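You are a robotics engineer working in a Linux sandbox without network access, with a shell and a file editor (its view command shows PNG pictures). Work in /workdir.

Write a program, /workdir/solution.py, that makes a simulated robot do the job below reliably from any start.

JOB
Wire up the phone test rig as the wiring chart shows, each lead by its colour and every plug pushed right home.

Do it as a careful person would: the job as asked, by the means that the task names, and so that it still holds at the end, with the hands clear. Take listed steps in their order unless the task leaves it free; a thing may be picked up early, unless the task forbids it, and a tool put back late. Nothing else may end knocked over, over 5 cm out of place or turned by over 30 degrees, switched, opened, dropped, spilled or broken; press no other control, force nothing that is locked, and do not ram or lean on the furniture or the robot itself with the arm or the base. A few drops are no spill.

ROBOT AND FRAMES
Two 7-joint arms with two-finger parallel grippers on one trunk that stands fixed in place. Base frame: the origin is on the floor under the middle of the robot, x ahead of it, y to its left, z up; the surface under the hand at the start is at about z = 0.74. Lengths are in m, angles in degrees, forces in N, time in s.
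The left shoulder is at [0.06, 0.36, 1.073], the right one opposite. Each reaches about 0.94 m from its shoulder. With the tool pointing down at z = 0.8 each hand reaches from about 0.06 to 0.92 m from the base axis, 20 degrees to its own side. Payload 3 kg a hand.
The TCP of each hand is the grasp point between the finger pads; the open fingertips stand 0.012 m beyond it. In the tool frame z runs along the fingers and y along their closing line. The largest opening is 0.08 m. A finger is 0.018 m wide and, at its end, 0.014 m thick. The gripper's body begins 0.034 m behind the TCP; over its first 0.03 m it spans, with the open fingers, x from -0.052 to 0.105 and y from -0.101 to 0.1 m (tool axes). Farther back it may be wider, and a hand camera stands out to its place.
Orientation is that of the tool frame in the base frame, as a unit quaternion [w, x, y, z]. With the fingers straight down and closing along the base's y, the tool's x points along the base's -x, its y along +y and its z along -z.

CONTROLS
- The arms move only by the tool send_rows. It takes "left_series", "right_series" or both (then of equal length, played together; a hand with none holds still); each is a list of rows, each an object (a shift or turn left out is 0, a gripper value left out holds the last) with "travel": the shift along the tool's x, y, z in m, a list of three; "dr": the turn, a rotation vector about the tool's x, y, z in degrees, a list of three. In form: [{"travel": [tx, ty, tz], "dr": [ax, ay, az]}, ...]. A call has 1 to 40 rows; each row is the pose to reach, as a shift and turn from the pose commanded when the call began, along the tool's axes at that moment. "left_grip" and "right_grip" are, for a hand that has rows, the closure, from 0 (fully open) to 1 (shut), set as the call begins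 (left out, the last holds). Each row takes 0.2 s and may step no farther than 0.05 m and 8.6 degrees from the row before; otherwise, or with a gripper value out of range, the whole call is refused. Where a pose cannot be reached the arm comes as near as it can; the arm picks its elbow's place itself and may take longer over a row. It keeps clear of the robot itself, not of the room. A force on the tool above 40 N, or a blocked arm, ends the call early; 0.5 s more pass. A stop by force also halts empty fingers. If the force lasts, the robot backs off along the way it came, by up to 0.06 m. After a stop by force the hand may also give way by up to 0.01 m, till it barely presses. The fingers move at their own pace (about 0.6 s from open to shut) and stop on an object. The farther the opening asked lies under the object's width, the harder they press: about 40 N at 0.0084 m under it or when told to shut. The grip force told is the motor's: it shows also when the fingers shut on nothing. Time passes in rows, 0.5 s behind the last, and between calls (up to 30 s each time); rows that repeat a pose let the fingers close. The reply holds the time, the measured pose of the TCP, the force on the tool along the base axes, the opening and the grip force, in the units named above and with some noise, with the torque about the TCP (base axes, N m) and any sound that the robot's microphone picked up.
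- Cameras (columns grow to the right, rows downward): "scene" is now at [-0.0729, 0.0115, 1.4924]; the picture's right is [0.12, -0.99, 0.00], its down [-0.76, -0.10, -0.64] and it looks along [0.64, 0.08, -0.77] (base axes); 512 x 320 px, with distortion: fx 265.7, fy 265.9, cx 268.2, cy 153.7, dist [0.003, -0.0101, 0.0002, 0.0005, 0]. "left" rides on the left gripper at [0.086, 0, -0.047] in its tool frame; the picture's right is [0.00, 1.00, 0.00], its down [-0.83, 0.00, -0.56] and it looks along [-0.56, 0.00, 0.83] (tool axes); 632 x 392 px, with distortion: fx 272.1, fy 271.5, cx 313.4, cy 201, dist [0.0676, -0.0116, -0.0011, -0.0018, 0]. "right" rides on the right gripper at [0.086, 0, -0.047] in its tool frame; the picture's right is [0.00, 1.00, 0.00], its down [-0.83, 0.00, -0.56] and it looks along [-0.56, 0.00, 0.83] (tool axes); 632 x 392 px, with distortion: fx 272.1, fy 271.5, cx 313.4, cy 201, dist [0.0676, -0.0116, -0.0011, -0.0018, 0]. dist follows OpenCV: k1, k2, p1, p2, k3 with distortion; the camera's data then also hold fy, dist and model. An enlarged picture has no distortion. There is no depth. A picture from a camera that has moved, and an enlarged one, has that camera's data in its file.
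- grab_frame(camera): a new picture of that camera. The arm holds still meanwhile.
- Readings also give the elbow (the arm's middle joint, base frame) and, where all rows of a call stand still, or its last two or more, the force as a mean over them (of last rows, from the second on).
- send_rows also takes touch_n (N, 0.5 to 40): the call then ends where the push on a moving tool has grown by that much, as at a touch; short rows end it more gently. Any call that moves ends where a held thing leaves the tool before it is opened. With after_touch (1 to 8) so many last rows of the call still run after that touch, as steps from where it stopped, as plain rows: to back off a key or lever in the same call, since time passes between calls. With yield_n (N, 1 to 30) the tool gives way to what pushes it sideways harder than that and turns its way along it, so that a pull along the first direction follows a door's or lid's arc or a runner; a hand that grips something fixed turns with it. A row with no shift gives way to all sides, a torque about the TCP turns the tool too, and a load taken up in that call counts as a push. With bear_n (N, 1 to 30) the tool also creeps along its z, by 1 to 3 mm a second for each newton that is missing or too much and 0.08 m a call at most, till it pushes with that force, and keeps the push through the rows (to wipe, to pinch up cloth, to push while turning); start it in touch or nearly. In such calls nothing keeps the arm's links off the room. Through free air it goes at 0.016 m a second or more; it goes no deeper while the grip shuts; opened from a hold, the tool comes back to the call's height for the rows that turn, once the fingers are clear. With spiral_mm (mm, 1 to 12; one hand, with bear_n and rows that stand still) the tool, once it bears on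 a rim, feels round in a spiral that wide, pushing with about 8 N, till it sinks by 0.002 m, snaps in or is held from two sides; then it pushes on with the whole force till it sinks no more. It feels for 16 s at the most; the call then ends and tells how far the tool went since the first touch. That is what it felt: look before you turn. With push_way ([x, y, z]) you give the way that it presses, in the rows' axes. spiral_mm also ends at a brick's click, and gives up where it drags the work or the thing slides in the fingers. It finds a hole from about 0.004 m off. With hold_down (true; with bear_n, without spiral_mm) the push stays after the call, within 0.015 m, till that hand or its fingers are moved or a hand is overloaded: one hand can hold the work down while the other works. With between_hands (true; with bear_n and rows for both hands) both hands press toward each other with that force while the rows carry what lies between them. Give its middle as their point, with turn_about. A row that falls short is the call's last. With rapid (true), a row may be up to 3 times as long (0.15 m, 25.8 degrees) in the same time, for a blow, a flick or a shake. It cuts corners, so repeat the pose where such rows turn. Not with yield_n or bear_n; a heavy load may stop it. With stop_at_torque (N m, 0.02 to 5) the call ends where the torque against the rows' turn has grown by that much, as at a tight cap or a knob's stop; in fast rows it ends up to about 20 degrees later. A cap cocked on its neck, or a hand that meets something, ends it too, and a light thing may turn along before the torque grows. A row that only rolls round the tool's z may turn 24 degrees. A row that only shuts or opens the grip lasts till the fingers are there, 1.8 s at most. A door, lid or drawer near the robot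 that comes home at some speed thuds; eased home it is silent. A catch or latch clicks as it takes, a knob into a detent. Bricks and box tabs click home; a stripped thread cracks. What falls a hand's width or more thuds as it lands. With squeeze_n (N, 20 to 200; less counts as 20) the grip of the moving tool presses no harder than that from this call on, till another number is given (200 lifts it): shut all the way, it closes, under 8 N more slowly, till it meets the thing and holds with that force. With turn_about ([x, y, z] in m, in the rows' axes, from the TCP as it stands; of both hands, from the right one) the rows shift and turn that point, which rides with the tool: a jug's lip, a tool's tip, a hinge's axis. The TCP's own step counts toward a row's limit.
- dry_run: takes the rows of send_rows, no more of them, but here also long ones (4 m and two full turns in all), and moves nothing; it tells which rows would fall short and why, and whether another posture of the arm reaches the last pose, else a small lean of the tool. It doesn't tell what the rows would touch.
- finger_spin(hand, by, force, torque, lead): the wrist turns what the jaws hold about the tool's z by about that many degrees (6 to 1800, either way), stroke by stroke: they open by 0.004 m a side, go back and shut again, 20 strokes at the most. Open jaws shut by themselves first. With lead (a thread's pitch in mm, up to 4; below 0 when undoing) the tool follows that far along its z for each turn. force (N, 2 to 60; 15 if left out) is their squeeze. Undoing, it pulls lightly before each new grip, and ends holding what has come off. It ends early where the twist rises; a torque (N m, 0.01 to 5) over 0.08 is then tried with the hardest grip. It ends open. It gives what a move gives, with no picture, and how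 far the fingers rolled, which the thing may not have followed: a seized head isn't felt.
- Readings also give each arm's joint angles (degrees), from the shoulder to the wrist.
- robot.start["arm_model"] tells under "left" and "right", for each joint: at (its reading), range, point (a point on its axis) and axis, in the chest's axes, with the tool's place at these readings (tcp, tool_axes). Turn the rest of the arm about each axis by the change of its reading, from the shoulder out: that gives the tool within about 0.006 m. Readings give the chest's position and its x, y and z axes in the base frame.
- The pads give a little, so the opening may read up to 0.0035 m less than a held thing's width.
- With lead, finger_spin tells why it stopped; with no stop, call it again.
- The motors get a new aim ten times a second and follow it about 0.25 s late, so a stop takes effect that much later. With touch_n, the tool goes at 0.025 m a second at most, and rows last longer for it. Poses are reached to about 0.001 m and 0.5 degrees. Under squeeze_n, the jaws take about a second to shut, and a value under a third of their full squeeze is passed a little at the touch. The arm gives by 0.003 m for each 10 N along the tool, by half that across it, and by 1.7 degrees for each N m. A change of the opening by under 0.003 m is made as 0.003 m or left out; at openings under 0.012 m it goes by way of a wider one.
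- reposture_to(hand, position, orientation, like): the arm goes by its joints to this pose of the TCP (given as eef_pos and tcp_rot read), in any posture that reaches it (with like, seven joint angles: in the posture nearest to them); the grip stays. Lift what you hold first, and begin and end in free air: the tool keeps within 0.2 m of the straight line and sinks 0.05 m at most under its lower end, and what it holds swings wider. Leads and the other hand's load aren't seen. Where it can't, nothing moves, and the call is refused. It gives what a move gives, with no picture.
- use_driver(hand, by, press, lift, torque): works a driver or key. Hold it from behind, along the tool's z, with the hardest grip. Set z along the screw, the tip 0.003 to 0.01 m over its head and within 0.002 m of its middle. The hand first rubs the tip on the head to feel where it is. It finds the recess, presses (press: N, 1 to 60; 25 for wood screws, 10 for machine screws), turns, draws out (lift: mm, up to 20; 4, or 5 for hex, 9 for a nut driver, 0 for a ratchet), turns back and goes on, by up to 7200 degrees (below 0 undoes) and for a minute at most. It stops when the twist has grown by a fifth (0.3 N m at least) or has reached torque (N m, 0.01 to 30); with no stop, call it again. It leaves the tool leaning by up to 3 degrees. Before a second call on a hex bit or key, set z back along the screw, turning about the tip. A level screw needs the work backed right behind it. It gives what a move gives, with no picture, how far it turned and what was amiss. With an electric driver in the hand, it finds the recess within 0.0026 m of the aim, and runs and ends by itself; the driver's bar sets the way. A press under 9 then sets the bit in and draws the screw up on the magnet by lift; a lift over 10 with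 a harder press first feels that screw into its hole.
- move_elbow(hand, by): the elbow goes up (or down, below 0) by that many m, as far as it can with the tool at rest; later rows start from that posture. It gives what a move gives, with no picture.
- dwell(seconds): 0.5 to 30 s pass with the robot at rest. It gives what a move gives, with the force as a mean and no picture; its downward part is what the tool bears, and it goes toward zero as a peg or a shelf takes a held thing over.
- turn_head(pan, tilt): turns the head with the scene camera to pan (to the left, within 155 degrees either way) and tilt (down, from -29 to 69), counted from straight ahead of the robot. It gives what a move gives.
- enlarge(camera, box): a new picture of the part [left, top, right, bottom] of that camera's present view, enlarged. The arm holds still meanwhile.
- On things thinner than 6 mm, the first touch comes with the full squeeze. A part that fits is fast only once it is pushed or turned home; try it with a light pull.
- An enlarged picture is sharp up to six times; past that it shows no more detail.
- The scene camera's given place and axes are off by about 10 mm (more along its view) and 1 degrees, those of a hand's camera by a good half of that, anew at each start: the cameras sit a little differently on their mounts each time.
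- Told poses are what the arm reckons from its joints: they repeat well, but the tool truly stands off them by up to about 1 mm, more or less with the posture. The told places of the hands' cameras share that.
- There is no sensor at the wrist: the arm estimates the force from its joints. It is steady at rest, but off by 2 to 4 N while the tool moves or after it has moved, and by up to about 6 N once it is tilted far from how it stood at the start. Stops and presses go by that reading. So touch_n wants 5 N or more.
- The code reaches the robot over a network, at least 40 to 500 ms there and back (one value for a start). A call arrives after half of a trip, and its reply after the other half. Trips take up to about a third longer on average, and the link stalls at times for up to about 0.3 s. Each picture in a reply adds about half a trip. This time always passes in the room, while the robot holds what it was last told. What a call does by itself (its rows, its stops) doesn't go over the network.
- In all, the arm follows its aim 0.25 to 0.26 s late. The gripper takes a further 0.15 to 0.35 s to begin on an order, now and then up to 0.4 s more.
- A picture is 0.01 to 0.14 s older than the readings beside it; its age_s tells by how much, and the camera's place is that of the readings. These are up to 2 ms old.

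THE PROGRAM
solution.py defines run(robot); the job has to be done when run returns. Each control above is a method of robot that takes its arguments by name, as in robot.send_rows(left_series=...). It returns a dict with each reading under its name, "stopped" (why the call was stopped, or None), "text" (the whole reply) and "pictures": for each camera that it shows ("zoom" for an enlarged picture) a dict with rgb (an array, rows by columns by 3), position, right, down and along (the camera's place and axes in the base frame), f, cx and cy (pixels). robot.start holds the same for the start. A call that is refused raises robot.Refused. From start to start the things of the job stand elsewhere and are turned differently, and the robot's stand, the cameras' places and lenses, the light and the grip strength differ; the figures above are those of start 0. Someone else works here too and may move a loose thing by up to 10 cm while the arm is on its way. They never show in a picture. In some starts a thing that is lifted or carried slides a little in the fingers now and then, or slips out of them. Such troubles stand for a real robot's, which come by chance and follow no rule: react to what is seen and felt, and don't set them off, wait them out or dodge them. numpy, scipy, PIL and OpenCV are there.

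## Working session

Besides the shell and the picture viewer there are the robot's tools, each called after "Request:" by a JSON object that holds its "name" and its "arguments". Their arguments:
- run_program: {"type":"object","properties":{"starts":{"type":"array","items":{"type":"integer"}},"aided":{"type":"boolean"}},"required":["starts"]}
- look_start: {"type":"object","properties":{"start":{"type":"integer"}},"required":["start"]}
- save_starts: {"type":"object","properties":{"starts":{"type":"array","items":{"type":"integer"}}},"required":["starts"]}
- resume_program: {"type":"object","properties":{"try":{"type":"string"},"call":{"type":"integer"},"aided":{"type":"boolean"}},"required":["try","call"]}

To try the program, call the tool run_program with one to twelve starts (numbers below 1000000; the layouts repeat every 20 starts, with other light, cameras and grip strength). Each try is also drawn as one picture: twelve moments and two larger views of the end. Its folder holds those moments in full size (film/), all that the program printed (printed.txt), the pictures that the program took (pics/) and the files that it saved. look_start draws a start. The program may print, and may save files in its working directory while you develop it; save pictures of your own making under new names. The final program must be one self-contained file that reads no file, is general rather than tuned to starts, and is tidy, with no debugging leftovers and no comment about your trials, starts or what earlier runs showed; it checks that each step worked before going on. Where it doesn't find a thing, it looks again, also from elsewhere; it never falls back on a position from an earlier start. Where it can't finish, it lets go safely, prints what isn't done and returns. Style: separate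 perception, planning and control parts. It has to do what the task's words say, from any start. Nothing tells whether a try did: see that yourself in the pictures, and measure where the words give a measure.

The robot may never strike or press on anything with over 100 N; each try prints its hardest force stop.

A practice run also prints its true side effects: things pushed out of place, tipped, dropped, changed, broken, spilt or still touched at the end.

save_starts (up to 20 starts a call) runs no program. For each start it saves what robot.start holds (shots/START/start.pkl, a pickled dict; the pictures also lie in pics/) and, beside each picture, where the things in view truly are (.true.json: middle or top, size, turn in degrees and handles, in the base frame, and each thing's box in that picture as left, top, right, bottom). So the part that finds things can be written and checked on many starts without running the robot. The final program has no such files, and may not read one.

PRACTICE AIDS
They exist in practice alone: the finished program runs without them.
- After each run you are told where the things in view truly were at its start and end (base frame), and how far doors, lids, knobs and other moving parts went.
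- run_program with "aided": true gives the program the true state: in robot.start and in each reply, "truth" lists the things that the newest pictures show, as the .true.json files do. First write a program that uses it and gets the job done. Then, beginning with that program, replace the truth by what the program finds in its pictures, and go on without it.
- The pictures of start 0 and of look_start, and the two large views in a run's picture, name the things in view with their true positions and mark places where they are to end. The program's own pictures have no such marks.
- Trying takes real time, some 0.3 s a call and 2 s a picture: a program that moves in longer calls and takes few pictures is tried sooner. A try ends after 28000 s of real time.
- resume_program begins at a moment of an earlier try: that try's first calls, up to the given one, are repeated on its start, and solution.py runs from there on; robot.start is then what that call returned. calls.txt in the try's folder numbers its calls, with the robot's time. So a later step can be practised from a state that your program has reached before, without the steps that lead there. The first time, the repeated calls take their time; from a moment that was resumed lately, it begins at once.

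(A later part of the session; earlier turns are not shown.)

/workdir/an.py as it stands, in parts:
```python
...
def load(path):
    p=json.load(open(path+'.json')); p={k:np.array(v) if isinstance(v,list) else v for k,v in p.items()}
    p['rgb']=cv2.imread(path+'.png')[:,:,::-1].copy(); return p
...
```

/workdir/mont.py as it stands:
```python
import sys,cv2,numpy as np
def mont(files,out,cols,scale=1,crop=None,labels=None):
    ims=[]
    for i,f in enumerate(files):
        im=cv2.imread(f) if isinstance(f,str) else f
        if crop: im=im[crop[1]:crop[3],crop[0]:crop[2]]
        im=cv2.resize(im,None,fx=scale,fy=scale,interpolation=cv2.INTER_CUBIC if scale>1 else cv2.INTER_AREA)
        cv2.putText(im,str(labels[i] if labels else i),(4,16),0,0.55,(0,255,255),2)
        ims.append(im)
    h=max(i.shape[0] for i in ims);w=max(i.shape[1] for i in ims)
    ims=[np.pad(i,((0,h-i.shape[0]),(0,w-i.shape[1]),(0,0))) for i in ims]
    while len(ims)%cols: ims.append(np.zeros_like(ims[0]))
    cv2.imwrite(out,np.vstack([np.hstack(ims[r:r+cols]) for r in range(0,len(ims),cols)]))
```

Request:
{"name": "run_program", "arguments": {"starts": [30,150,70,90], "aided": true}}

```text
start 30: the program ran to its end; ended at 959 s after 590 calls; force stops 2, the hardest at 41 N; side effects: none; picture: runs/039_start30/film.png
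truly, at the start (base frame, m): blue lead middle [0.376, 0.188, 0.742]; blue phone plug middle [0.486, 0.204, 0.744], turned -96.0 degrees; blue usb plug middle [0.48, 0.149, 0.744], turned -96.0 degrees; red lead middle [0.415, -0.139, 0.743]; red banana plug middle [0.498, -0.061, 0.745], turned -66.0 degrees; red banana plug middle [0.526, -0.11, 0.745], turned -61.0 degrees; black lead middle [0.411, 0.079, 0.742]; black banana plug middle [0.525, 0.091, 0.745], turned -98.0 degrees; black banana plug middle [0.517, 0.036, 0.745], turned -98.0 degrees; white lead middle [0.334, -0.164, 0.743]; white usb plug middle [0.439, -0.129, 0.745], turned -86.0 degrees; white phone plug middle [0.442, -0.175, 0.745], turned -82.0 degrees; yellow lead middle [0.438, -0.399, 0.743]; yellow usb plug middle [0.545, -0.402, 0.744], turned -105.0 degrees; yellow power plug middle [0.54, -0.458, 0.745], turned -108.0 degrees; green lead middle [0.398, -0.334, 0.743]
truly, at the end (base frame, m): blue lead middle [0.485, 0.118, 0.76]; blue phone plug middle [0.591, 0.161, 0.777], turned -90.0 degrees; blue usb plug middle [0.591, 0.08, 0.776], turned -90.0 degrees; red lead middle [0.513, -0.076, 0.759]; red banana plug middle [0.593, 0.028, 0.776], turned -90.0 degrees; red banana plug middle [0.593, -0.078, 0.776], turned -90.0 degrees; black lead middle [0.484, -0.061, 0.759]; black banana plug middle [0.593, -0.014, 0.776], turned -90.0 degrees; black banana plug middle [0.593, -0.116, 0.776], turned -90.0 degrees; white lead middle [0.51, -0.176, 0.763]; white usb plug middle [0.591, -0.158, 0.776], turned -90.0 degrees; white phone plug middle [0.591, -0.287, 0.776], turned -92.0 degrees; yellow lead middle [0.5, -0.31, 0.758]; yellow usb plug middle [0.591, -0.198, 0.776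], turned -90.0 degrees; yellow power plug middle [0.592, -0.421, 0.776], turned -91.0 degrees; green lead middle [0.515, -0.31, 0.795]
Going on from a new look: the yellow plug slipped out of the fingers.
Going on from a new look: the yellow plug slipped out of the fingers.
All twelve plugs are home.

start 150: the program ran to its end; ended at 979 s after 558 calls; force stops 2, the hardest at 42 N; side effects: none; picture: runs/039_start150/film.png
truly, at the start (base frame, m): blue lead middle [0.376, 0.188, 0.742]; blue phone plug middle [0.486, 0.204, 0.744], turned -96.0 degrees; blue usb plug middle [0.48, 0.149, 0.744], turned -96.0 degrees; red lead middle [0.415, -0.139, 0.743]; red banana plug middle [0.498, -0.061, 0.745], turned -66.0 degrees; red banana plug middle [0.526, -0.11, 0.745], turned -61.0 degrees; black lead middle [0.411, 0.079, 0.742]; black banana plug middle [0.525, 0.091, 0.745], turned -98.0 degrees; black banana plug middle [0.517, 0.036, 0.745], turned -98.0 degrees; white lead middle [0.334, -0.164, 0.743]; white usb plug middle [0.439, -0.129, 0.745], turned -86.0 degrees; white phone plug middle [0.442, -0.175, 0.745], turned -82.0 degrees; yellow lead middle [0.438, -0.399, 0.743]; yellow usb plug middle [0.545, -0.402, 0.744], turned -105.0 degrees; yellow power plug middle [0.54, -0.458, 0.745], turned -108.0 degrees; green lead middle [0.398, -0.334, 0.743]
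truly, at the end (base frame, m): blue lead middle [0.485, 0.118, 0.76]; blue phone plug middle [0.591, 0.161, 0.776], turned -90.0 degrees; blue usb plug middle [0.591, 0.08, 0.776], turned -90.0 degrees; red lead middle [0.513, -0.076, 0.76]; red banana plug middle [0.593, 0.028, 0.776], turned -90.0 degrees; red banana plug middle [0.593, -0.078, 0.776], turned -90.0 degrees; black lead middle [0.485, -0.061, 0.758]; black banana plug middle [0.593, -0.014, 0.776], turned -90.0 degrees; black banana plug middle [0.593, -0.116, 0.776], turned -90.0 degrees; white lead middle [0.51, -0.175, 0.764]; white usb plug middle [0.591, -0.158, 0.776], turned -90.0 degrees; white phone plug middle [0.59, -0.287, 0.776], turned -92.0 degrees; yellow lead middle [0.499, -0.31, 0.757]; yellow usb plug middle [0.591, -0.198, 0.776], turned -89.0 degrees; yellow power plug middle [0.592, -0.421, 0.776], turned -91.0 degrees; green lead middle [0.551, -0.312, 0.81]
Going on from a new look: the yellow plug slipped out of the fingers.
Going on from a new look: the fingers didn't close on the white lead alone.
All twelve plugs are home.

start 70: the program ran to its end; ended at 972 s after 559 calls; force stops 0; side effects: none; picture: runs/039_start70/film.png
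truly, at the start (base frame, m): blue lead middle [0.376, 0.188, 0.742]; blue phone plug middle [0.486, 0.204, 0.744], turned -96.0 degrees; blue usb plug middle [0.48, 0.149, 0.744], turned -96.0 degrees; red lead middle [0.415, -0.139, 0.743]; red banana plug middle [0.498, -0.061, 0.745], turned -66.0 degrees; red banana plug middle [0.526, -0.11, 0.745], turned -61.0 degrees; black lead middle [0.411, 0.079, 0.742]; black banana plug middle [0.525, 0.091, 0.745], turned -98.0 degrees; black banana plug middle [0.517, 0.036, 0.745], turned -98.0 degrees; white lead middle [0.334, -0.164, 0.743]; white usb plug middle [0.439, -0.128, 0.745], turned -86.0 degrees; white phone plug middle [0.442, -0.175, 0.745], turned -82.0 degrees; yellow lead middle [0.439, -0.399, 0.743]; yellow usb plug middle [0.545, -0.401, 0.744], turned -105.0 degrees; yellow power plug middle [0.541, -0.458, 0.745], turned -108.0 degrees; green lead middle [0.398, -0.334, 0.743]
truly, at the end (base frame, m): blue lead middle [0.485, 0.119, 0.76]; blue phone plug middle [0.591, 0.161, 0.777], turned -90.0 degrees; blue usb plug middle [0.591, 0.08, 0.776], turned -90.0 degrees; red lead middle [0.513, -0.076, 0.759]; red banana plug middle [0.593, 0.028, 0.776], turned -90.0 degrees; red banana plug middle [0.593, -0.078, 0.776], turned -90.0 degrees; black lead middle [0.485, -0.061, 0.758]; black banana plug middle [0.593, -0.014, 0.776], turned -91.0 degrees; black banana plug middle [0.593, -0.116, 0.776], turned -90.0 degrees; white lead middle [0.511, -0.175, 0.763]; white usb plug middle [0.591, -0.158, 0.776], turned -91.0 degrees; white phone plug middle [0.591, -0.286, 0.776], turned -92.0 degrees; yellow lead middle [0.502, -0.312, 0.755]; yellow usb plug middle [0.591, -0.198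, 0.776], turned -90.0 degrees; yellow power plug middle [0.592, -0.421, 0.776], turned -90.0 degrees; green lead middle [0.548, -0.407, 0.776]
Going on from a new look: the fingers didn't close on the white lead alone.
Going on from a new look: the yellow plug sits badly in the fingers.
All twelve plugs are home.

start 90: the program ran to its end; ended at 1078 s after 516 calls; force stops 2, the hardest at 44 N; side effects: none; picture: runs/039_start90/film.png
truly, at the start (base frame, m): blue lead middle [0.376, 0.188, 0.742]; blue phone plug middle [0.486, 0.204, 0.744], turned -96.0 degrees; blue usb plug middle [0.48, 0.149, 0.744], turned -96.0 degrees; red lead middle [0.415, -0.139, 0.743]; red banana plug middle [0.498, -0.061, 0.745], turned -66.0 degrees; red banana plug middle [0.526, -0.11, 0.745], turned -61.0 degrees; black lead middle [0.411, 0.079, 0.742]; black banana plug middle [0.525, 0.091, 0.745], turned -98.0 degrees; black banana plug middle [0.517, 0.036, 0.745], turned -98.0 degrees; white lead middle [0.334, -0.164, 0.743]; white usb plug middle [0.439, -0.129, 0.745], turned -86.0 degrees; white phone plug middle [0.442, -0.175, 0.745], turned -82.0 degrees; yellow lead middle [0.438, -0.399, 0.743]; yellow usb plug middle [0.545, -0.402, 0.744], turned -105.0 degrees; yellow power plug middle [0.54, -0.458, 0.745], turned -108.0 degrees; green lead middle [0.398, -0.334, 0.743]
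truly, at the end (base frame, m): blue lead middle [0.485, 0.118, 0.759]; blue phone plug middle [0.591, 0.161, 0.776], turned -90.0 degrees; blue usb plug middle [0.591, 0.08, 0.776], turned -90.0 degrees; red lead middle [0.514, -0.077, 0.759]; red banana plug middle [0.593, 0.028, 0.776], turned -90.0 degrees; red banana plug middle [0.593, -0.078, 0.776], turned -90.0 degrees; black lead middle [0.485, -0.061, 0.758]; black banana plug middle [0.593, -0.014, 0.776], turned -90.0 degrees; black banana plug middle [0.593, -0.116, 0.776], turned -90.0 degrees; white lead middle [0.511, -0.175, 0.763]; white usb plug middle [0.591, -0.158, 0.776], turned -91.0 degrees; white phone plug middle [0.591, -0.287, 0.776], turned -91.0 degrees; yellow lead middle [0.499, -0.308, 0.757]; yellow usb plug middle [0.591, -0.198, 0.776], turned -90.0 degrees; yellow power plug middle [0.592, -0.421, 0.776], turned -91.0 degrees; green lead middle [0.506, -0.331, 0.801]
Going on from a new look: the yellow plug didn't find the meter USB B socket.
All twelve plugs are home.
```

```bash
cd /workdir && cp tmp/solution_v10_final.py solution.py; cat p2.py | head -40; python3 p2.py 200 039_start30 039_start150 039_start70 039_start90 2>&1 | cut -c1-400 | head -120
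```

```text
import sys,re
# very short: one token per step
for run in sys.argv[2:]:
    out=[];n=0
    for l in open(f'runs/{run}/out.txt'):
        m=re.search(r'^(\d+)s c(\d+) p(\d+) +(\S+)',l)
        if not m:
            if 'Error' in l: out.append(l.strip())
            continue
        if m[4]=='STEP':
            n+=1
            if n>int(sys.argv[1]): break
            k=re.search(r'k=(\d+)',l)[1]; g=[float(x) for x in re.findall(r'\((-?[\d.]+)\)',l)]
            e=re.search(r'entry=\[(.*?)\]',l); e=f'~{1000*sum(float(x)**2 for x in e[1].split())**.5:.0f}' if e else ''
            if 'shift=None' in l: out.append(f' {k}{e}'+(f'(c{g[5]:.0f},p{m[3]})' if g and g[5]>=40 else ''))
            else: out.append(f' S{k}{e}(p{m[3]},r{g[2]*1000:.0f},c{g[5]:.0f})')
        elif m[4]=='MISHAP':
            w=l.split('what=')[1]; out.append('!'+next((b for a,b in(('stopped','stop'),('short','reach'),("can't be",'NOSTEP'),('close on','grip'),('badly','bad'),('slipped','slip'),('longer','gone'),('holds','HOLD'),("wasn't",'lost'),('find','miss')) if a in w),'?')+f'[{m[3]}]')
        elif m[4]=='hooked' and out[-1]!='^': out.append('^')
        elif m[4]=='>>' and 'pop' in l: out.append('POP')
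        elif m[4]=='>>' and 'its limit' in l: out.append('LIMIT')
        elif m[4]=='finished': out.append(f' | {m[1]}s')
    print(run[4:],''.join(out))
start30  10 11 9 S8(p61,r43,c65) 6 8 7~40LIMITLIMIT!slip[86] S7(p93,r45,c30) 7!slip[102] 4 5 2 3 1 0 S7(p164,r47,c34) 7~4 5 | 959s
start150  10 11 9 7~40LIMITLIMIT!slip[65] S7(p74,r26,c32) 7 S8(p91,r43,c67) S6(p96,r15,c48)!grip[97] 6 S8(p112,r45,c64) 8(c56,p118) 4~0 5 3 1 0 2 | 979s
start70  10 11 9 S8(p61,r43,c69) S6(p67,r15,c48)!grip[68] 6 8 7~40(c42,p91)!bad[94]^ S7~8(p102,r85,c78) S7(p109,r53,c38) S4(p121,r21,c28) 4 5 2 3 1 0 7 | 972s
start90  10 11 9 S8(p61,r43,c65) 6(c57,p67) 8 7~40LIMITLIMIT!miss[86] 7~0 S4(p106,r21,c28) 4 5 2 3 1 0 | 1078s
```

View /workdir/runs/039_start90/film.png

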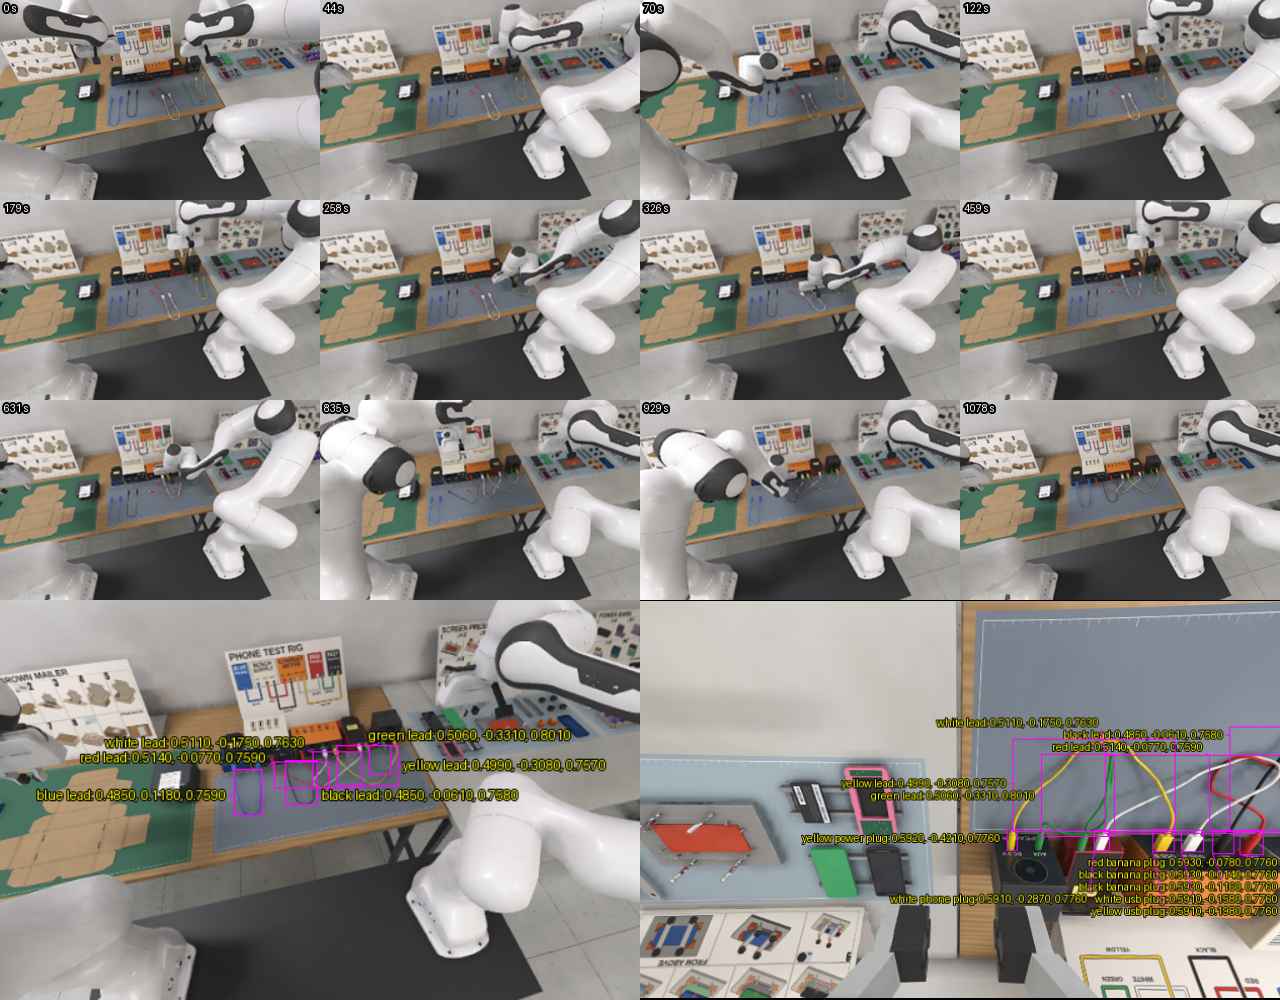

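```bash
cd /workdir && ls runs | grep -E 'start(10|30|50|70|90|110|130|150)$' | tr '\n' ' '; for r in $(ls runs | grep -E 'start(10|30|50|70|90|110|130|150)$'); do [ -f runs/$r/out.txt ] && (echo -n "${r:0:3} "; python3 p2.py 200 $r | cut -c1-260); done; awk '/p8[0-7] /' runs/039_start90/out.txt | cut -c1-220 | head -70
```

```text
004_start10 016_start10 017_start10 018_start10 019_start30 020_start50 023_start70 026_start70 027_start90 028_start110 028_start130 028_start150 028_start90 029_start130 029_start90 033_start110 033_start130 033_start150 033_start70 033_start90 035_start90 036_start90 037_start110 037_start130 037_start150 037_start70 037_start90 038_start150 038_start30 038_start50 039_start150 039_start30 039_start70 039_start90 016 start10  4 5 2 3 1 0 7 11 S10(p98,r55,c15) S9(p105,r117,c0) 10 9 S8(p127,r43,c0)!stop[127] 8 S6(p139,r47,c0)^ S6(p143,r101,c2)!stop[143] S6(p147,r109,c2)!stop[147] S6(p151,r79,c29)!stop[151] S6(p155,r71,c0)!stop[155] S6(p159,r61,c0)!stop[159] S6(p163,r61,c0)!s
017 start10  4 5 2 3 1 0 7 11 10 9 8~8!grip[116] 8~8!grip[124] S8~4(p130,r21,c13)!grip[132] 8~24(c43,p138) S6(p146,r63,c50) S6~4(p151,r61,c70)!grip[151] S6(p156,r53,c38) S6(p162,r61,c54)!stop[162] S6(p167,r55,c59) 6POP 8!NOSTEP[201] 8!NOSTEP[205] 8!NOSTEP[209] 8!N
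018 start10  7 S10(p44,r63,c52) 11 10(c72,p61)!grip[62] 10(c42,p70) S9(p78,r47,c62)!stop[78] 9 S8(p91,r43,c75) S6(p96,r15,c48) 6 8 S4~8(p120,r49,c70) 4 5 2 3 1 0 | 1118s
019 start30  11 7~0 10 9~24!stop[64] S9~24(p71,r45,c45) 9~0 S8(p86,r43,c67) 6 8 4 5 3 1 0 2 | 775s
020 start50  7 S10(p44,r63,c56) S10(p52,r95,c98) S9(p59,r15,c45) 9 10!bad[79] S8(p87,r43,c69) S6(p95,r15,c60)!grip[96] 6(c55,p104) 8~8 S4(p129,r21,c28) S4(p139,r21,c28) 4 5 2 3 1 0 10 S11(p205,r15,c17) 11 | 1024s
026 start70  11 7~0 10 9~24POP!stop[64] S8(p75,r43,c71) 6 S9(p94,r71,c78) 8 S9(p110,r53,c38) 4 5 3 1 0 2 9 7~16(c45,p182) 0 1 3 2 5 4 6 7 10 11 8 9!stop[221] 8 | 1236s
028 start110  7 S10(p44,r61,c46) S9(p52,r15,c52) S10(p61,r21,c7) 10 11 9 S8(p94,r43,c71) 6 8 S4(p117,r17,c24) 4 5 3 1 0 2 | 883s
028 start130  7 S10(p44,r61,c48)!grip[44] S10~4(p52,r77,c69) 9 10(c158,p69) S11~8(p77,r118,c114)!grip[77] 11!bad[85] S11~12(p92,r118,c131)!grip[92] S8(p99,r43,c65) 6 8 4 5 3 1 0 2 S11~12(p176,r126,c123)!grip[176] S11~12(p181,r142,c139)!grip[181] S11~12(p186,r156,c
028 start150  7 S10(p44,r61,c46) S9(p52,r15,c48) 10 11 S9(p78,r21,c28) 9~4 S8(p93,r43,c71) S6(p98,r15,c62)!grip[99] 6(c59,p104) 8 S4(p122,r21,c28) S4(p132,r21,c28) S4(p142,r21,c28) 5 3 1 0 2 S4~8(p192,r121,c114)^ 4~12 S8~8(p215,r45,c58)POP!grip[215] S8~12(p224,r10
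028 start90  7 S10(p45,r61,c46) S9(p53,r45,c32) 11 S10(p70,r55,c108)!stop[70] S10(p77,r15,c36) 9 S8(p93,r43,c63) S6(p99,r15,c52) 6 8 S4(p126,r21,c28) 4 5 2 3 1 0 10~0 | 1182s
029 start130  9 10 7~4 11 | 304s
029 start90  9 10 7~8 11 | 308s
033 start110  10 9 7~4 11 S8(p69,r43,c73) 6 8!miss[83] S8~8(p88,r21,c26)!gone[89] S8(p94,r43,c31)!grip[94] 4~0 5 3 1 0 2 8~4!gone[156] S8(p161,r43,c34)!grip[161] S8(p166,r59,c51) 8 | 1005s
033 start130  10 9 S8(p53,r43,c63) 6 8 7~4 11 4 5 3 1 0 2 | 846s
033 start150  10!bad[36] S10(p46,r17,c0) 10 9 7~4!bad[79] S7(p87,r47,c34) 11 S7~16(p104,r55,c53)!grip[104] S8(p111,r43,c69) S6(p118,r15,c48) 6 8 S4~0(p148,r21,c33) 4 5 2 3 1 0 S7~4(p207,r85,c77) 7~8LIMITLIMIT!slip[216] S7~0(p221,r47,c105)!grip[221] S7(p226,r47,c50
033 start70  6!slip[37] 6 10 9 8 7~4 11 2 5 3 1 0 S4~20(p141,r121,c119)!stop[141] S4~24(p145,r81,c108) 4~4 S8(p168,r45,c50)POP!stop[168] 7 S8(p180,r45,c50) 8 | 1086s
033 start90  10 9 7~4 11 S8(p70,r43,c65) S6(p75,r15,c48)!grip[76] 6 8!miss[90] S8(p95,r51,c46)!grip[95] 4 5 3 1 0 2 S8(p155,r67,c58)!grip[155] S8(p160,r83,c75)LIMIT!grip[160] S8(p165,r51,c39) S8(p172,r75,c65)LIMIT!grip[172] S8(p179,r91,c82)!grip[179] S8(p186,r107,
035 start90  S8~4(p6,r43,c40)!stop[6] 8~20 0 1 2~12 0 | 1445s
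036 start90  S8~4(p8,r43,c40) S8(p14,r43,c30) | 1193s
037 start110  10 9 S8(p53,r43,c67) S6(p60,r15,c48)!grip[61] 6 8 7~4 11 S4~0(p106,r21,c33) 4 5 2 3 1 0 | 812s
037 start130  10 9 S8(p53,r43,c69) 6 8 7~4 11 4 5 3 1 0 2 | 857s
037 start150  6 10 9 8 7~4 11 2 5 3 1 0 S4~16(p127,r121,c117)POP!stop[127] S4~24(p138,r89,c104) 4!lost[163] S8~20(p171,r83,c83)!grip[171]!lost[175]!lost[179]!lost[184]!lost[189]!lost[194]!lost[199]!lost[204]!lost[209] S8~12(p216,r109,c107)!grip[216] S8~20(p223,r51
037 start70  10 9 S8(p53,r43,c71) 6 8 7~4 11 S4~0(p96,r15,c53) 4 5 3 1 0 2 | 798s
037 start90  10 9 S8(p53,r43,c67) 6 8 7~4 11 4 5 3 1 0 2 0 0 1 | 1085s
038 start150  10 9 S8(p53,r43,c67) S6(p60,r15,c54)!grip[61] 6(c55,p70) 8 11 7~4 S4(p107,r21,c28) S4(p119,r21,c28) 4 5 2 3 1!bad[167] 0 1 | 952s
038 start30  6 10 9 8 11 7~4 2 S4~16(p97,r119,c113)!stop[97] S4~4(p107,r89,c96)^ 5 3 1 0 4 6!lost[170]!lost[174] S8~16(p182,r59,c110)!grip[182]!lost[186]!lost[190]!lost[194]!lost[198]!lost[202]!lost[206]!lost[210]!lost[214]!lost[218]!lost[222]!lost[226]!lost[230]!
038 start50  10 9 S8(p53,r43,c73) S6(p60,r15,c64) 6 8 7~4 11 S4~0(p106,r21,c33) 4 5 2 3 1 0 | 795s
039 start150  10 11 9 7~40LIMITLIMIT!slip[65] S7(p74,r26,c32) 7 S8(p91,r43,c67) S6(p96,r15,c48)!grip[97] 6 S8(p112,r45,c64) 8(c56,p118) 4~0 5 3 1 0 2 | 979s
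039 start30  10 11 9 S8(p61,r43,c65) 6 8 7~40LIMITLIMIT!slip[86] S7(p93,r45,c30) 7!slip[102] 4 5 2 3 1 0 S7(p164,r47,c34) 7~4 5 | 959s
039 start70  10 11 9 S8(p61,r43,c69) S6(p67,r15,c48)!grip[68] 6 8 7~40(c42,p91)!bad[94]^ S7~8(p102,r85,c78) S7(p109,r53,c38) S4(p121,r21,c28) 4 5 2 3 1 0 7 | 972s
039 start90  10 11 9 S8(p61,r43,c65) 6(c57,p67) 8 7~40LIMITLIMIT!miss[86] 7~0 S4(p106,r21,c28) 4 5 2 3 1 0 | 1078s
459s c223 p80 plug colour=yellow q={'usb': 0.85} at=[ 0.5616 -0.4064] yaw=-29.1 coarse=0.7126
459s c223 p80 survey side=right loose=[0, 1, 2, 3, 4, 5, 7] early=[(2, 6, 1.0), (2, 8, 1.0), (4, 6, 1.0), (4, 8, 1.0)] bulky=[]
459s c223 p80 costs c=[1.1 1.2 1.2 2.4 0.9 1.2 inf 0.7 inf inf inf inf]
463s c226 p82 close d=[-0.2726  0.0675  0.    ] yaw=0.4062 q=0.9033 was=0.849
463s c226 p82 heights z=None
463s c226 p82 posture room=28 same=True
463s c226 p82 STEP k=7 shift=None grasp=((-18.689), (28.0), (0.024), (0.016), (0.028), (37.4)) entry=[0.   0.04 0.  ] draw=0.026 bl=set() at=[ 0.5613 -0.4063  0.7445]
469s c228 p83 hover d=[-0.1723  0.0923  0.    ] yaw=-0.7015 q=0.6967
479s c233 p84 hover d=[10.1  0.   0. ] yaw=17.47 q=0.855
485s c235 p84 gripped gap=0.0148 force=[ 0.   1.1 -1.1] err=[-0.4706  0.1949  0.0857]
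499s c238 p85 hold shift=[-8.2  1.4  2.6] q=0.5353 up=2.388 pitch=-0.5 edge=0.6581
499s c238 p85 socket score=0.6445 shift=[ 0.      0.3693 -0.3418]
505s c241 p85   >> stopped=stopped in row 6 (right hand): the force on the tool passed its limit at 44 N (the readings are from after the stop); the commanded pose is now the measured one heard=None
505s c241 p85 probe at=[-19.3   0.1   0.2] push=-23.6 heard=None
508s c244 p86 hold shift=[10.8 -1.4 -2.2] q=0.6433 up=-1.505 pitch=0 edge=0
508s c244 p86 socket score=0.7399 shift=[ 0.      0.3376 -0.0389]
514s c247 p86 probe at=[-14.7   0.4   0.7] push=27.1 heard=None
520s c250 p86 probe at=[-13.5   0.6   3.1] push=21.3 heard=None
525s c253 p86   >> stopped=stopped in row 7 (right hand): the force on the tool passed its limit at 42 N (the readings are from after the stop); the commanded pose is now the measured one heard=None
525s c253 p86 probe at=[-13.3   1.   -0.4] push=-15 heard=None
529s c256 p86 probe at=[-13.1   0.1   0.1] push=23.8 heard=None
534s c259 p86 probe at=[-12.9   1.9   1.1] push=20.3 heard=None
539s c262 p86 probe at=[-12.1  -0.8   2.2] push=19.5 heard=None
557s c265 p86 MISHAP what=the yellow plug didn't find the meter USB B socket
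570s c269 p87 seat colour=yellow kind=usb shift=[0.6586 0.4486] q=0.1604
570s c269 p87 skew shift=[ -2.1  -0.  -33.3] q=0.1439
```

```bash
cd /workdir && cat sv.py t45.py; ls runs/039_start90/pics | sed -n 150,180p
```

```text
# sv.py RUN COLS SCALE SIDE [from to]: the survey views (turned upright) of a dev run
import sys,glob,pickle,cv2,numpy as np
from mont import mont
run,cols,scale,side=sys.argv[1],int(sys.argv[2]),float(sys.argv[3]),sys.argv[4]
a,b=(int(x) for x in sys.argv[5:7]) if len(sys.argv)>5 else (0,9999)
L=[]
for i in range(len(glob.glob(f'runs/{run}/log*.pkl'))): L+=pickle.load(open(f'runs/{run}/log{i}.pkl','rb'))
ims,lab=[],[]
for n,e in enumerate(L):
    if a<=n<=b and e['cam']==side and e['tag']=='table_view' and L[n-1]['tag']not in('look_closely','map_round'):
        im=cv2.imdecode(e['pic']['rgb'],1)[::-1,::-1,::-1]
        ims.append(np.ascontiguousarray(im[50:370,110:530])); lab.append(n)
mont(ims,'tmp/b.png',cols,scale,labels=lab)
# replay whole surveys + ranking from the logs: t45.py N RUN... (first N surveys), with and without the under-crossing rule
from S import *
import sys,types
COL='blue blue red black red black white yellow white green green yellow'.split()
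st=pickle.load(open('shots/0/start.pkl','rb'))
class FakeArm(Arm):
    pose=property(lambda s:Pose(*s.l['pose']) if hasattr(s,'l') else None); opening=property(lambda s:s.l['gap']); joints=property(lambda s:s.l['joints'])
    def look(s,point=None,zoom=1):
        if point is None: return View(s.l['pic'],s.l['mount'])
        c=min(s.close,key=lambda c:np.linalg.norm(middle_of(Plug(*c['guess']))-point)); return View(c['pic'],c['mount'])
def order(w,arm,early):
    plugged=set(w.plugged); side=arm.side; out=[]
    while len(plugged)<12:
        c=order_costs(arm.sockets,w.mates,w.loose,plugged,side,early); k=int(np.argmin(c)); out.append(k); plugged.add(k); side=SOCKETS[k].hand
    return [k for k in out if k in w.loose]
for run in sys.argv[2:]:
    L=getlog(run); w=Wiring(types.SimpleNamespace(start=st)); w.arms={s:FakeArm(w.robot,s) for s in w.arms}; w.colours=COL
    w.mates=[next(n for n,o in enumerate(COL) if o==c and n!=k) for k,c in enumerate(COL)]; w.look_down=lambda *a:None
    old=np.zeros((12,12))
    T=[list.__getitem__(L,i)['tag'] for i in range(len(L))]+['']
    for n in [i for i in range(len(L)) if T[i]=='table_view' and T[i+1]=='find_ends'][:int(sys.argv[1])]:
        l=L[n]; arm=w.arms[l['cam']]; arm.l=l; arm.sockets=l['sockets']; w.meter=arm.sockets.mean(0)-np.mean([s.offset for s in SOCKETS])*EY
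        i=n+1; arm.close=[]
        while T[i]=='find_ends': arm.close.append(L[i]); i+=1
        w.plugged=set(l.get('ins') or []); w.loose={k:p for k,p in w.loose.items() if k not in w.plugged}; w.survey(arm)
        new=w.too_early.copy(); ru=TableMap.runs_under; TableMap.runs_under=lambda *a:False; w.too_early=old; w.survey(arm); TableMap.runs_under=ru; w.too_early=new
        u=[(int(a),int(b),round(float(new[a,b]),2)) for a,b in np.argwhere(new!=old)]
        if u and n>8:
            a,b=order(w,arm,old),order(w,arm,new)
            print(run,f'p{n}',u,*a,'=>',*(b if a!=b else ['same']))
230_zoom.png
231_zoom.json
231_zoom.png
233_zoom.json
233_zoom.png
235_right.json
235_right.png
237_zoom.json
237_zoom.png
238_right.json
238_right.png
240_zoom.json
240_zoom.png
246_zoom.json
246_zoom.png
259_right.json
259_right.png
260_zoom.json
260_zoom.png
262_zoom.json
262_zoom.png
263_right.json
263_right.png
265_zoom.json
265_zoom.png
270_zoom.json
270_zoom.png
276_zoom.json
276_zoom.png
282_zoom.json
282_zoom.png
```

```bash
cd /workdir && for f in t49.py t50.py t51.py; do echo "## $f"; head -30 $f | cut -c1-260; done; ls runs | cut -c1-3 | uniq -c | tr '\n' ' '
```

```text
## t49.py
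from S import *
import sys
L=list(getlog(sys.argv[1])); last={}
for n,l in enumerate(L):
    for name in sys.argv[2:]:
        c=[(t['centre'],t.get('tilt')) for t in l['truth'] or [] if t['name']==name]
        for x in c:
            if not any(np.linalg.norm(np.array(x[0])-o)<0.004 for o in last.setdefault(name,[])): print(n,int(l['t']),name,x); last[name].append(np.array(x[0]))
## t50.py
from S import *
import S as M
D=Lazy(pickle.load(open('tmp/sights.pkl','rb')))
I=[i for i in range(len(D)) if list.__getitem__(D,i)['truth']['name'].startswith('black')]
for lim in (9,0.5,0.35,0.2):
    M.LIM=lim; R=[]
    for i in I:
        l=D[i]; t=l['truth']; measure_hold(View(l['pic'],l['mount']),Pose(*l['pose']),'black','banana',Hold(*l['hold'])); R.append(DBG['hold']['pitch']+90-t['tilt'])
    R=np.array(R); print(lim,len(R),R.mean().round(2),abs(R).mean().round(2),[(i,float(r)) for i,r in zip(I,R) if abs(r)>2])
## t51.py
# survey views near given pictures, with the truth of one plug marked
from S import *
import sys
L=getlog(sys.argv[1]); name=sys.argv[2]; ims=[]; lab=[]
for p in map(int,sys.argv[3:]):
    n=next(i for i in range(p,0,-1) if list.__getitem__(L,i)['tag']=='table_view'); l=L[n]; v=View(l['pic'],l['mount']); S=l['sockets']
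    t=[t for t in l['truth'] if t['name']==name]; print(n,[(a['centre'],a['yaw'],a['tilt']) for a in t])
    c=np.array([S[0,0]-0.09,S[6,1]-0.03,0.745]); ims.append(np.ascontiguousarray(v.sample(grid(c,-0.0006*EX,-0.0006*EY,170,230))[:,:,::-1])); lab.append(n)
mont(ims,'tmp/a.png',3,labels=lab)
      1 002       1 003       6 004       1 005       1 006       1 007       4 008       2 009       5 010       1 011       1 012       1 013       6 014       1 015      10 016       8 017      12 018      12 019      12 020       1 022      12 023       1 025       4 026      12 027       4 028       2 029       4 030       3 031       3 032       7 033       1 035       1 036       9 037      10 038       4 039 
```

```bash
cd /workdir && cat S.py | head -40; cat > t53.py <<'E'
# how the loose mate moves when one end is plugged in
import re,glob,numpy as np,pickle
COL='blue blue red black red black white yellow white green green yellow'.split()
OFF=np.array([0.2982,0.2176,0.1658,0.124,0.0603,0.0223,-0.02,-0.06,-0.1488,-0.1756,-0.2405,-0.2825])
R=[]
for f in sorted(glob.glob('runs/0[123]*/out.txt')):
    run=f.split('/')[1]
    if int(run[:3])<17: continue
    cur={};seen={};pend=None;meter=None;pends=[]
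    for l in open(f):
        m=re.search(r'^(\d+)s c(\d+) p(\d+) +(\S+)',l)
        if not m: continue
        if m[4]=='cal':
            e=[float(x) for x in re.search(r'ends=\[(.*?)\]',l)[1].split()]; meter=np.array([e[3],e[4]-OFF[5]])
        elif m[4]=='plug':
            c=re.search(r'colour=(\w+)',l)[1]; q=max(float(x) for x in re.findall(r': ([\d.]+)',l) or [0]); at=[float(x) for x in re.search(r'at=\[(.*?)\]',l)[1].split()]
            yaw=float(re.search(r'yaw=(\S+)',l)[1])
            if q>0.55: cur.setdefault(c,[]).append((*at[:2],yaw))
        elif m[4]=='survey':
            side=re.search(r'side=(\w+)',l)[1]
            for p in pends[:]:
                if (p['k']<6)==(side=='left'):
                    pends.remove(p)
                    if len(cur.get(COL[p['k']],[]))==1: p['after']=cur[COL[p['k']]][0]; R.append(p)
            for c in (COL[:6] if side=='left' else COL[6:]): seen[c]=cur.get(c,[])
            cur={}
        elif m[4]=='STEP' and 'shift=None' in l and 'at=' in l and meter is not None:
            k=int(re.search(r'k=(\d+)',l)[1]); at=np.array([float(x) for x in re.search(r' at=\[(.*?)\]',l)[1].split()])[:2]
            P=seen.get(COL[k],[])
            if len(P)==2:
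                P=sorted(P,key=lambda p:np.linalg.norm(np.array(p[:2])-at))
                pends.append(dict(run=run,k=k,p=int(m[3]),plug=P[0],mate=P[1],socket=meter+[0,OFF[k]]))
        elif m[4]=='MISHAP': pends=[]
pickle.dump(R,open('tmp/mates.pkl','wb')); print(len(R))
for r in sorted(R,key=lambda r:r['socket'][0]-r['after'][0])[:40]:
    s=r['socket']; f=lambda p:'(%4d %4d %4d)'%(1000*(p[0]-s[0]),1000*(p[1]-s[1]),p[2])
    print(r['run'],int(r['run'].split('start')[1])%20,r['k'],f(r['plug']),f(r['mate']),'->',f(r['after']))
E
python3 t53.py
```

```text
import glob as _g, json, pickle, time
DBG={}
def DEBUG(**k): DBG.update(k)
for _f in sorted(_g.glob('/workdir/src/*.py')): exec(compile(open(_f).read(),_f,'exec'))
from mont import mont
np.set_printoptions(precision=4,suppress=True,linewidth=200)
def load(path):
    p=json.load(open(path+'.json')); p['rgb']=cv2.imread(path+'.png')[:,:,::-1].copy(); return p
CAM_AXES=np.array([[0,1,0],[-0.828,0,-0.5607],[-0.5607,0,0.828]]).T
def toolframe(l,h):
    st=l['state']; q=st[h+'_tcp_rot']
    return np.array(st[h+'_eef_pos']),Rotation.from_quat([*q[1:],q[0]]).as_matrix()
def tri(obs):
    A=np.zeros((3,3));b=np.zeros(3)
    for v,uv in obs:
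        d=unit(v.rays([uv])[0]); M=np.eye(3)-np.outer(d,d); A+=M;b+=M@v.position
    return np.linalg.solve(A,b)
def true_plug(t):
    c,k=t['name'].split()[:2]; s=SHAPES[k]; yaw=wrap(t['yaw']+90)
    return Plug(c,k,np.array(t['centre'])+heading(yaw)*((0.009+s.length+s.tip)/2-s.tip),yaw,1)
def draw_pts(im,v,pts,col=(0,255,0)):
    w,n=outline(v,pts)
    for p in v.project(w@pts): cv2.circle(im,(int(p[0]*8),int(p[1]*8)),6,col,-1,cv2.LINE_AA,3)
def plug_pts(p): return p.front+body_points(SHAPES[p.kind])@turn(np.radians(p.yaw)*EZ).T
KINDS={'blue':['phone','usb'],'red':['banana'],'black':['banana'],'white':['usb','phone'],'yellow':['usb','power'],'green':['audio']}
def DEBUG(tag,**k): DBG[tag]=k
def getlog(run):
    L=sum((pickle.load(open(f,'rb')) for f in sorted(_g.glob(f'/workdir/runs/{run}/log*.pkl'))),[])
    return Lazy(L)
class Lazy(list):
    def __getitem__(s,i):
        l=list.__getitem__(s,i)
        if l['pic']['rgb'].ndim<3: l['pic']['rgb']=cv2.imdecode(l['pic']['rgb'],1)
        return l
464
019_start37 17 1 ( -42   53   -5) (   4  154    1) -> (   3  155   14)
018_start10 10 10 ( -29   15  -39) ( -68   55  143) -> (   0   43  -36)
037_start68 8 1 ( -42   61   -9) (   0  135  -15) -> (   0  138    9)
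018_start8 8 1 ( -42   59  -10) (  -1  134  -14) -> (   0  137    9)
020_start28 8 1 ( -43   62   -9) (  -2  135  -15) -> (  -2  137    9)
037_start150 10 2 (-116 -109   61) ( -73 -129   54) -> (  -5  -79   69)
033_start70 10 2 (-115 -108   61) ( -73 -127   54) -> (  -6  -74   69)
030_start7 7 6 ( -43   -2   29) (  -6  -36   26) -> (  -6  -37   18)
038_start30 10 2 (-117 -108   61) ( -74 -128   54) -> (  -6  -82   68)
018_start8 8 7 ( -33 -214  -15) ( -48 -268  -15) -> (  -6 -296  -56)
020_start20 0 1 ( -43   63  -34) ( -11  109  -34) -> (  -6  114    3)
037_start60 0 1 ( -44   63  -35) ( -11  109  -34) -> (  -6  114    3)
020_start28 8 7 ( -34 -215  -14) ( -48 -269  -15) -> (  -7 -296  -58)
018_start0 0 1 ( -44   63  -34) ( -12  109  -34) -> (  -7  114    3)
028_start150 10 10 ( -79   32  -55) ( -60   80  -19) -> (  -8   67  -30)
020_start58 18 8 ( -20    0  -10) (  -9   55  -10) -> (  -9   55  -10)
028_start110 10 10 ( -65   13  -28) ( -20   68   -2) -> (  -9   65    0)
030_start12 12 11 ( -45  -18  -24) (  -9    4  -36) -> (  -9    5  -33)
018_start7 7 1 ( -19   56   -9) ( -11  111   -8) -> ( -10  113    5)
038_start67 7 1 ( -19   55   -8) ( -11  111   -9) -> ( -10  113    4)
019_start27 7 1 ( -20   56   -8) ( -11  112   -9) -> ( -11  114    4)
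019_start38 18 8 ( -23    0  -10) ( -12   55  -10) -> ( -13   55  -10)
019_start23 3 4 ( -36   -5  -22) ( -14   46  -22) -> ( -13   48  -17)
018_start9 9 2 ( -17  -43  -10) ( -23  -98   -6) -> ( -14  -99   -6)
020_start29 9 2 ( -17  -43  -10) ( -18  -98   -5) -> ( -14  -98   -3)
018_start3 3 4 ( -37   -4  -22) ( -15   47  -22) -> ( -14   48  -18)
030_start16 16 11 ( -77 -136    7) ( -90  -73   64) -> ( -14  -48   21)
018_start15 15 0 ( -90  -33   48) ( -37  -95   12) -> ( -16  -76   40)
030_start7 7 11 ( -52  -59  -13) ( -14   -9   -9) -> ( -17  -10  -21)
033_start150 10 11 ( -93   -4  -44) ( -69   50  -17) -> ( -18   43  -10)
028_start150 10 2 ( -98  -72   61) ( -47  -96   43) -> ( -18  -84   63)
038_start82 2 5 ( -13  145    9) ( -19  200    8) -> ( -22  204   33)
038_start98 18 6 ( -12  -73  -10) ( -23 -127  -16) -> ( -23 -126  -12)
018_start2 2 5 ( -14  145    8) ( -20  200    7) -> ( -23  204   33)
020_start22 2 7 ( -46 -210   27) ( -20 -260   26) -> ( -24 -263  -51)
026_start78 18 6 ( -40   10   11) ( -24 -126  -15) -> ( -24 -126  -14)
038_start82 2 7 ( -46 -209   27) ( -20 -258   27) -> ( -24 -261  -51)
018_start2 2 7 ( -47 -208   27) ( -21 -258   27) -> ( -25 -261  -51)
019_start24 4 8 ( -53  186  -29) ( -26  235  -28) -> ( -26  235  -17)
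037_start44 4 8 ( -54  186  -29) ( -27  235  -28) -> ( -26  236    0)
```

```bash
cd /workdir && cat > t54.py <<'E'
import pickle,numpy as np
R=pickle.load(open('tmp/mates.pkl','rb')); U=[]
for r in R:
    s=np.r_[r['socket'],0]; v=np.r_[np.array(r['plug'])-s,np.array(r['mate'])-s]*[1000,1000,1,1000,1000,1]; r['v']=v; r['d']=(np.array(r['after'])-r['mate'])*[1000,1000,1]
    if not any(abs(v-u['v']).max()<8 for u in U): U.append(r)
print(len(U))
for r in sorted(U,key=lambda r:r['v'][0]):
    if r['v'][0]<-80 or r['d'][0]>12: print(r['run'],int(r['run'].split('start')[1])%20,r['k'],r['v'].round().astype(int),r['d'].round().astype(int))
E
python3 t54.py | cut -c1-110
```

```text
184
019_start26 6 11 [-191   -1   17 -206   51   19] [-4 37 67]
019_start37 17 11 [-178  -14   10 -187   42   10] [0 0 0]
020_start35 15 1 [-174   77   56 -204   41   91] [0 2 7]
018_start0 0 7 [-173 -113  -12 -185 -168  -14] [  5 -23 -56]
019_start38 18 10 [-171   94   30 -157  196   29] [-18  17  25]
037_start44 4 7 [-167  -96   48 -115 -266   -1] [ -5   7 -65]
019_start24 4 7 [-166  -95   55  -95 -268    0] [ -7   1 -63]
018_start8 8 10 [-161   97   28 -187  147   28] [-1 11 48]
019_start33 13 8 [-161  156  -20 -134  206  -20] [-12  39  85]
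032_start16 16 6 [-157   60  170 -121   72  131] [ 84  28 -72]
018_start9 9 11 [-156   -3  -42 -140  168  -34] [ 7  2 68]
019_start37 17 6 [-154   28   -8 -153  -30   -3] [ 14 -63 -59]
038_start84 4 4 [-153  -76   29 -140   33   36] [-7 19 10]
037_start150 10 6 [-151   29    4 -149  -16    8] [  1 -68 -54]
019_start25 5 0 [-150  -24   20 -121  -86   10] [ 20 -24 -42]
018_start16 16 6 [-149   22    9 -140  -33    9] [ 32 -58 -57]
019_start26 6 10 [-149   74   10 -159  129   10] [ 3 15 41]
019_start33 13 10 [-146   74  -10 -136  129  -10] [10 19 62]
018_start14 14 11 [-141   11   22 -164   62   22] [-3 22 44]
019_start30 10 6 [-141   33   11 -123  -36    0] [ 15 -50 -29]
019_start31 11 6 [-137   -9    8 -130  -64    8] [ 22 -38 -54]
019_start25 5 6 [-136   -9    4 -134  -50    8] [ 38 -36 -38]
019_start24 4 4 [-136  -73  -26 -123   28   -3] [18 23 10]
018_start2 2 4 [-131   -3  -28 -107   47  -27] [17 11  5]
020_start44 4 4 [-130  -32   -3 -124   27   -2] [45 38 25]
019_start31 11 0 [-128   24   -5 -133  -32   -5] [  7 -38 -47]
039_start150 10 6 [-127   28   10 -103  -58    1] [  4 -30 -27]
018_start3 3 11 [-127  -43   -7 -120   13   -7] [  2   1 -11]
018_start15 15 11 [-127   12   11 -138   67   11] [ 5 25 41]
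020_start50 10 6 [-126   33   13  -93  -51    6] [ 11 -24 -21]
018_start7 7 6 [-125    9   29  -93  -37   28] [ 33 -36 -49]
018_start18 18 1 [-124   57   -8 -116  113   -8] [ 9 18 54]
019_start21 1 11 [-122   -9  -31  -98   40  -30] [20 17 14]
018_start2 2 0 [-122   12    4 -118  -44    4] [ 10 -26 -40]
019_start31 11 4 [-121  -36  -19 -103   23  -17] [26 43 38]
039_start90 10 6 [-121   43   31  -93  -56    2] [ 10 -29 -20]
019_start38 18 0 [-117   32   -8 -125  -24   -8] [  9 -38 -38]
033_start70 10 2 [-116 -109   62  -74 -128   54] [68 53 15]
020_start44 4 11 [-116   40    7 -167  124   34] [0 0 0]
020_start29 9 11 [-114  -10  -14 -129  163    3] [ 2  1 25]
018_start19 19 5 [-112  113   -1 -112  169   -1] [ 2 13 52]
018_start10 10 1 [-110   67   -6 -104  123   -6] [ 6 14 49]
037_start44 4 2 [-108  -75  -12  -73 -107   -1] [ 15  -1 -23]
019_start24 4 5 [-106  142  -14  -93  196  -14] [ 3 12 65]
018_start8 8 8 [-106  113   17 -124  166   18] [ 5 12 33]
037_start110 10 6 [-104   11  -19  -94  -60   -1] [  6 -20 -20]
019_start21 1 5 [-103  112  -29  -77  161  -29] [10 15 66]
018_start16 16 5 [-103  144    6 -109  200    6] [ 0  8 48]
019_start32 12 5 [-103  110  -16  -87  163  -16] [ 5 13 54]
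019_start24 4 10 [-100  -47   48  -95   34   48] [0 0 0]
018_start3 3 10 [-100   39   10  -96   96   12] [ 5 10 18]
038_start150 10 0 [-100   54   38  -64  -42    9] [ 16 -10  -9]
018_start9 9 5 [ -99  154   12 -111  208   12] [-7  4 29]
032_start15 15 6 [ -99   76   81  -83 -103  -32] [ -2  -1 -21]
028_start150 10 2 [-98 -72  62 -48 -96  44] [29 12 20]
019_start33 13 11 [ -97   -6   14 -111   48   14] [ 1  1 -8]
039_start70 10 6 [-96   8 -22 -92 -58  -1] [  6 -19 -17]
018_start7 7 2 [-96 -39   9 -87 -94   9] [ 23 -18 -23]
019_start37 17 4 [ -94    2    8 -102   57    8] [14 24 19]
019_start25 5 11 [-94 -32  -3 -91  24  -3] [ 0  0 -1]
018_start3 3 5 [-94 117 -29 -67 166 -28] [ 8 13 61]
033_start150 10 11 [-93  -4 -44 -69  50 -17] [51 -7  7]
028_start130 10 9 [ -93  -60  -18 -126  -80  -48] [ 13   0 -10]
018_start16 16 2 [-93 -38  -3 -96 -93  -3] [ 13 -19 -23]
018_start15 15 0 [-91 -34  48 -37 -95  12] [21 19 29]
032_start12 12 11 [-90 -65 -51 -35  21  -2] [0 2 2]
019_start37 17 5 [ -89  155   16 -104  208   16] [-3  6 40]
018_start18 18 7 [ -88 -165   -1  -83 -213    4] [  1  -6 -54]
020_start50 10 9 [ -87  -78   28  -90 -158  -20] [ -1  26 -51]
026_start78 18 7 [ -87 -175   -6  -82 -213    4] [  0  -6 -54]
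033_start110 10 10 [-86  28   5 -84  81   4] [11  9  7]
019_start25 5 4 [ -86  -15   18 -104   38   18] [22 29  6]
018_start15 15 6 [-86 -29 -13 -98 -84 -13] [  2  -5 -14]
031_start12 12 11 [-85 -41 -21 -65  11 -20] [ 1  0 -3]
038_start84 4 10 [-84  42  -2 -48  90   6] [ 5 -2 -3]
019_start38 18 11 [-83   8   4 -88  64   4] [0 0 1]
029_start130 10 9 [-83  16   4 -85 -37   5] [ 7 -4 13]
018_start0 0 10 [-82 -14 -48 -66  41 -54] [ 1 -2 -3]
018_start18 18 5 [-82 130   5 -83 183   2] [-1  9 42]
028_start150 10 10 [-80  33 -56 -60  80 -20] [ 52 -13 -11]
030_start16 16 11 [ -77 -137    7  -91  -73   65] [ 76  25 -44]
030_start12 12 6 [-72  51  25 -84   3 -24] [ 33 -12 -49]
033_start110 10 4 [-60 -28  37 -74  23  27] [ 19   8 -18]
019_start26 6 4 [-56 -25  29 -92  23  31] [ 27  27 -18]
018_start15 15 5 [-49 125 -10 -44 178  -8] [12 18 17]
018_start8 8 7 [ -33 -215  -15  -48 -269  -16] [ 42 -28 -41]
018_start10 10 10 [-29  15 -39 -69  56 144] [  69  -12 -180]
019_start30 10 10 [-24 122 -12 -49 138  -1] [19 19  9]
```

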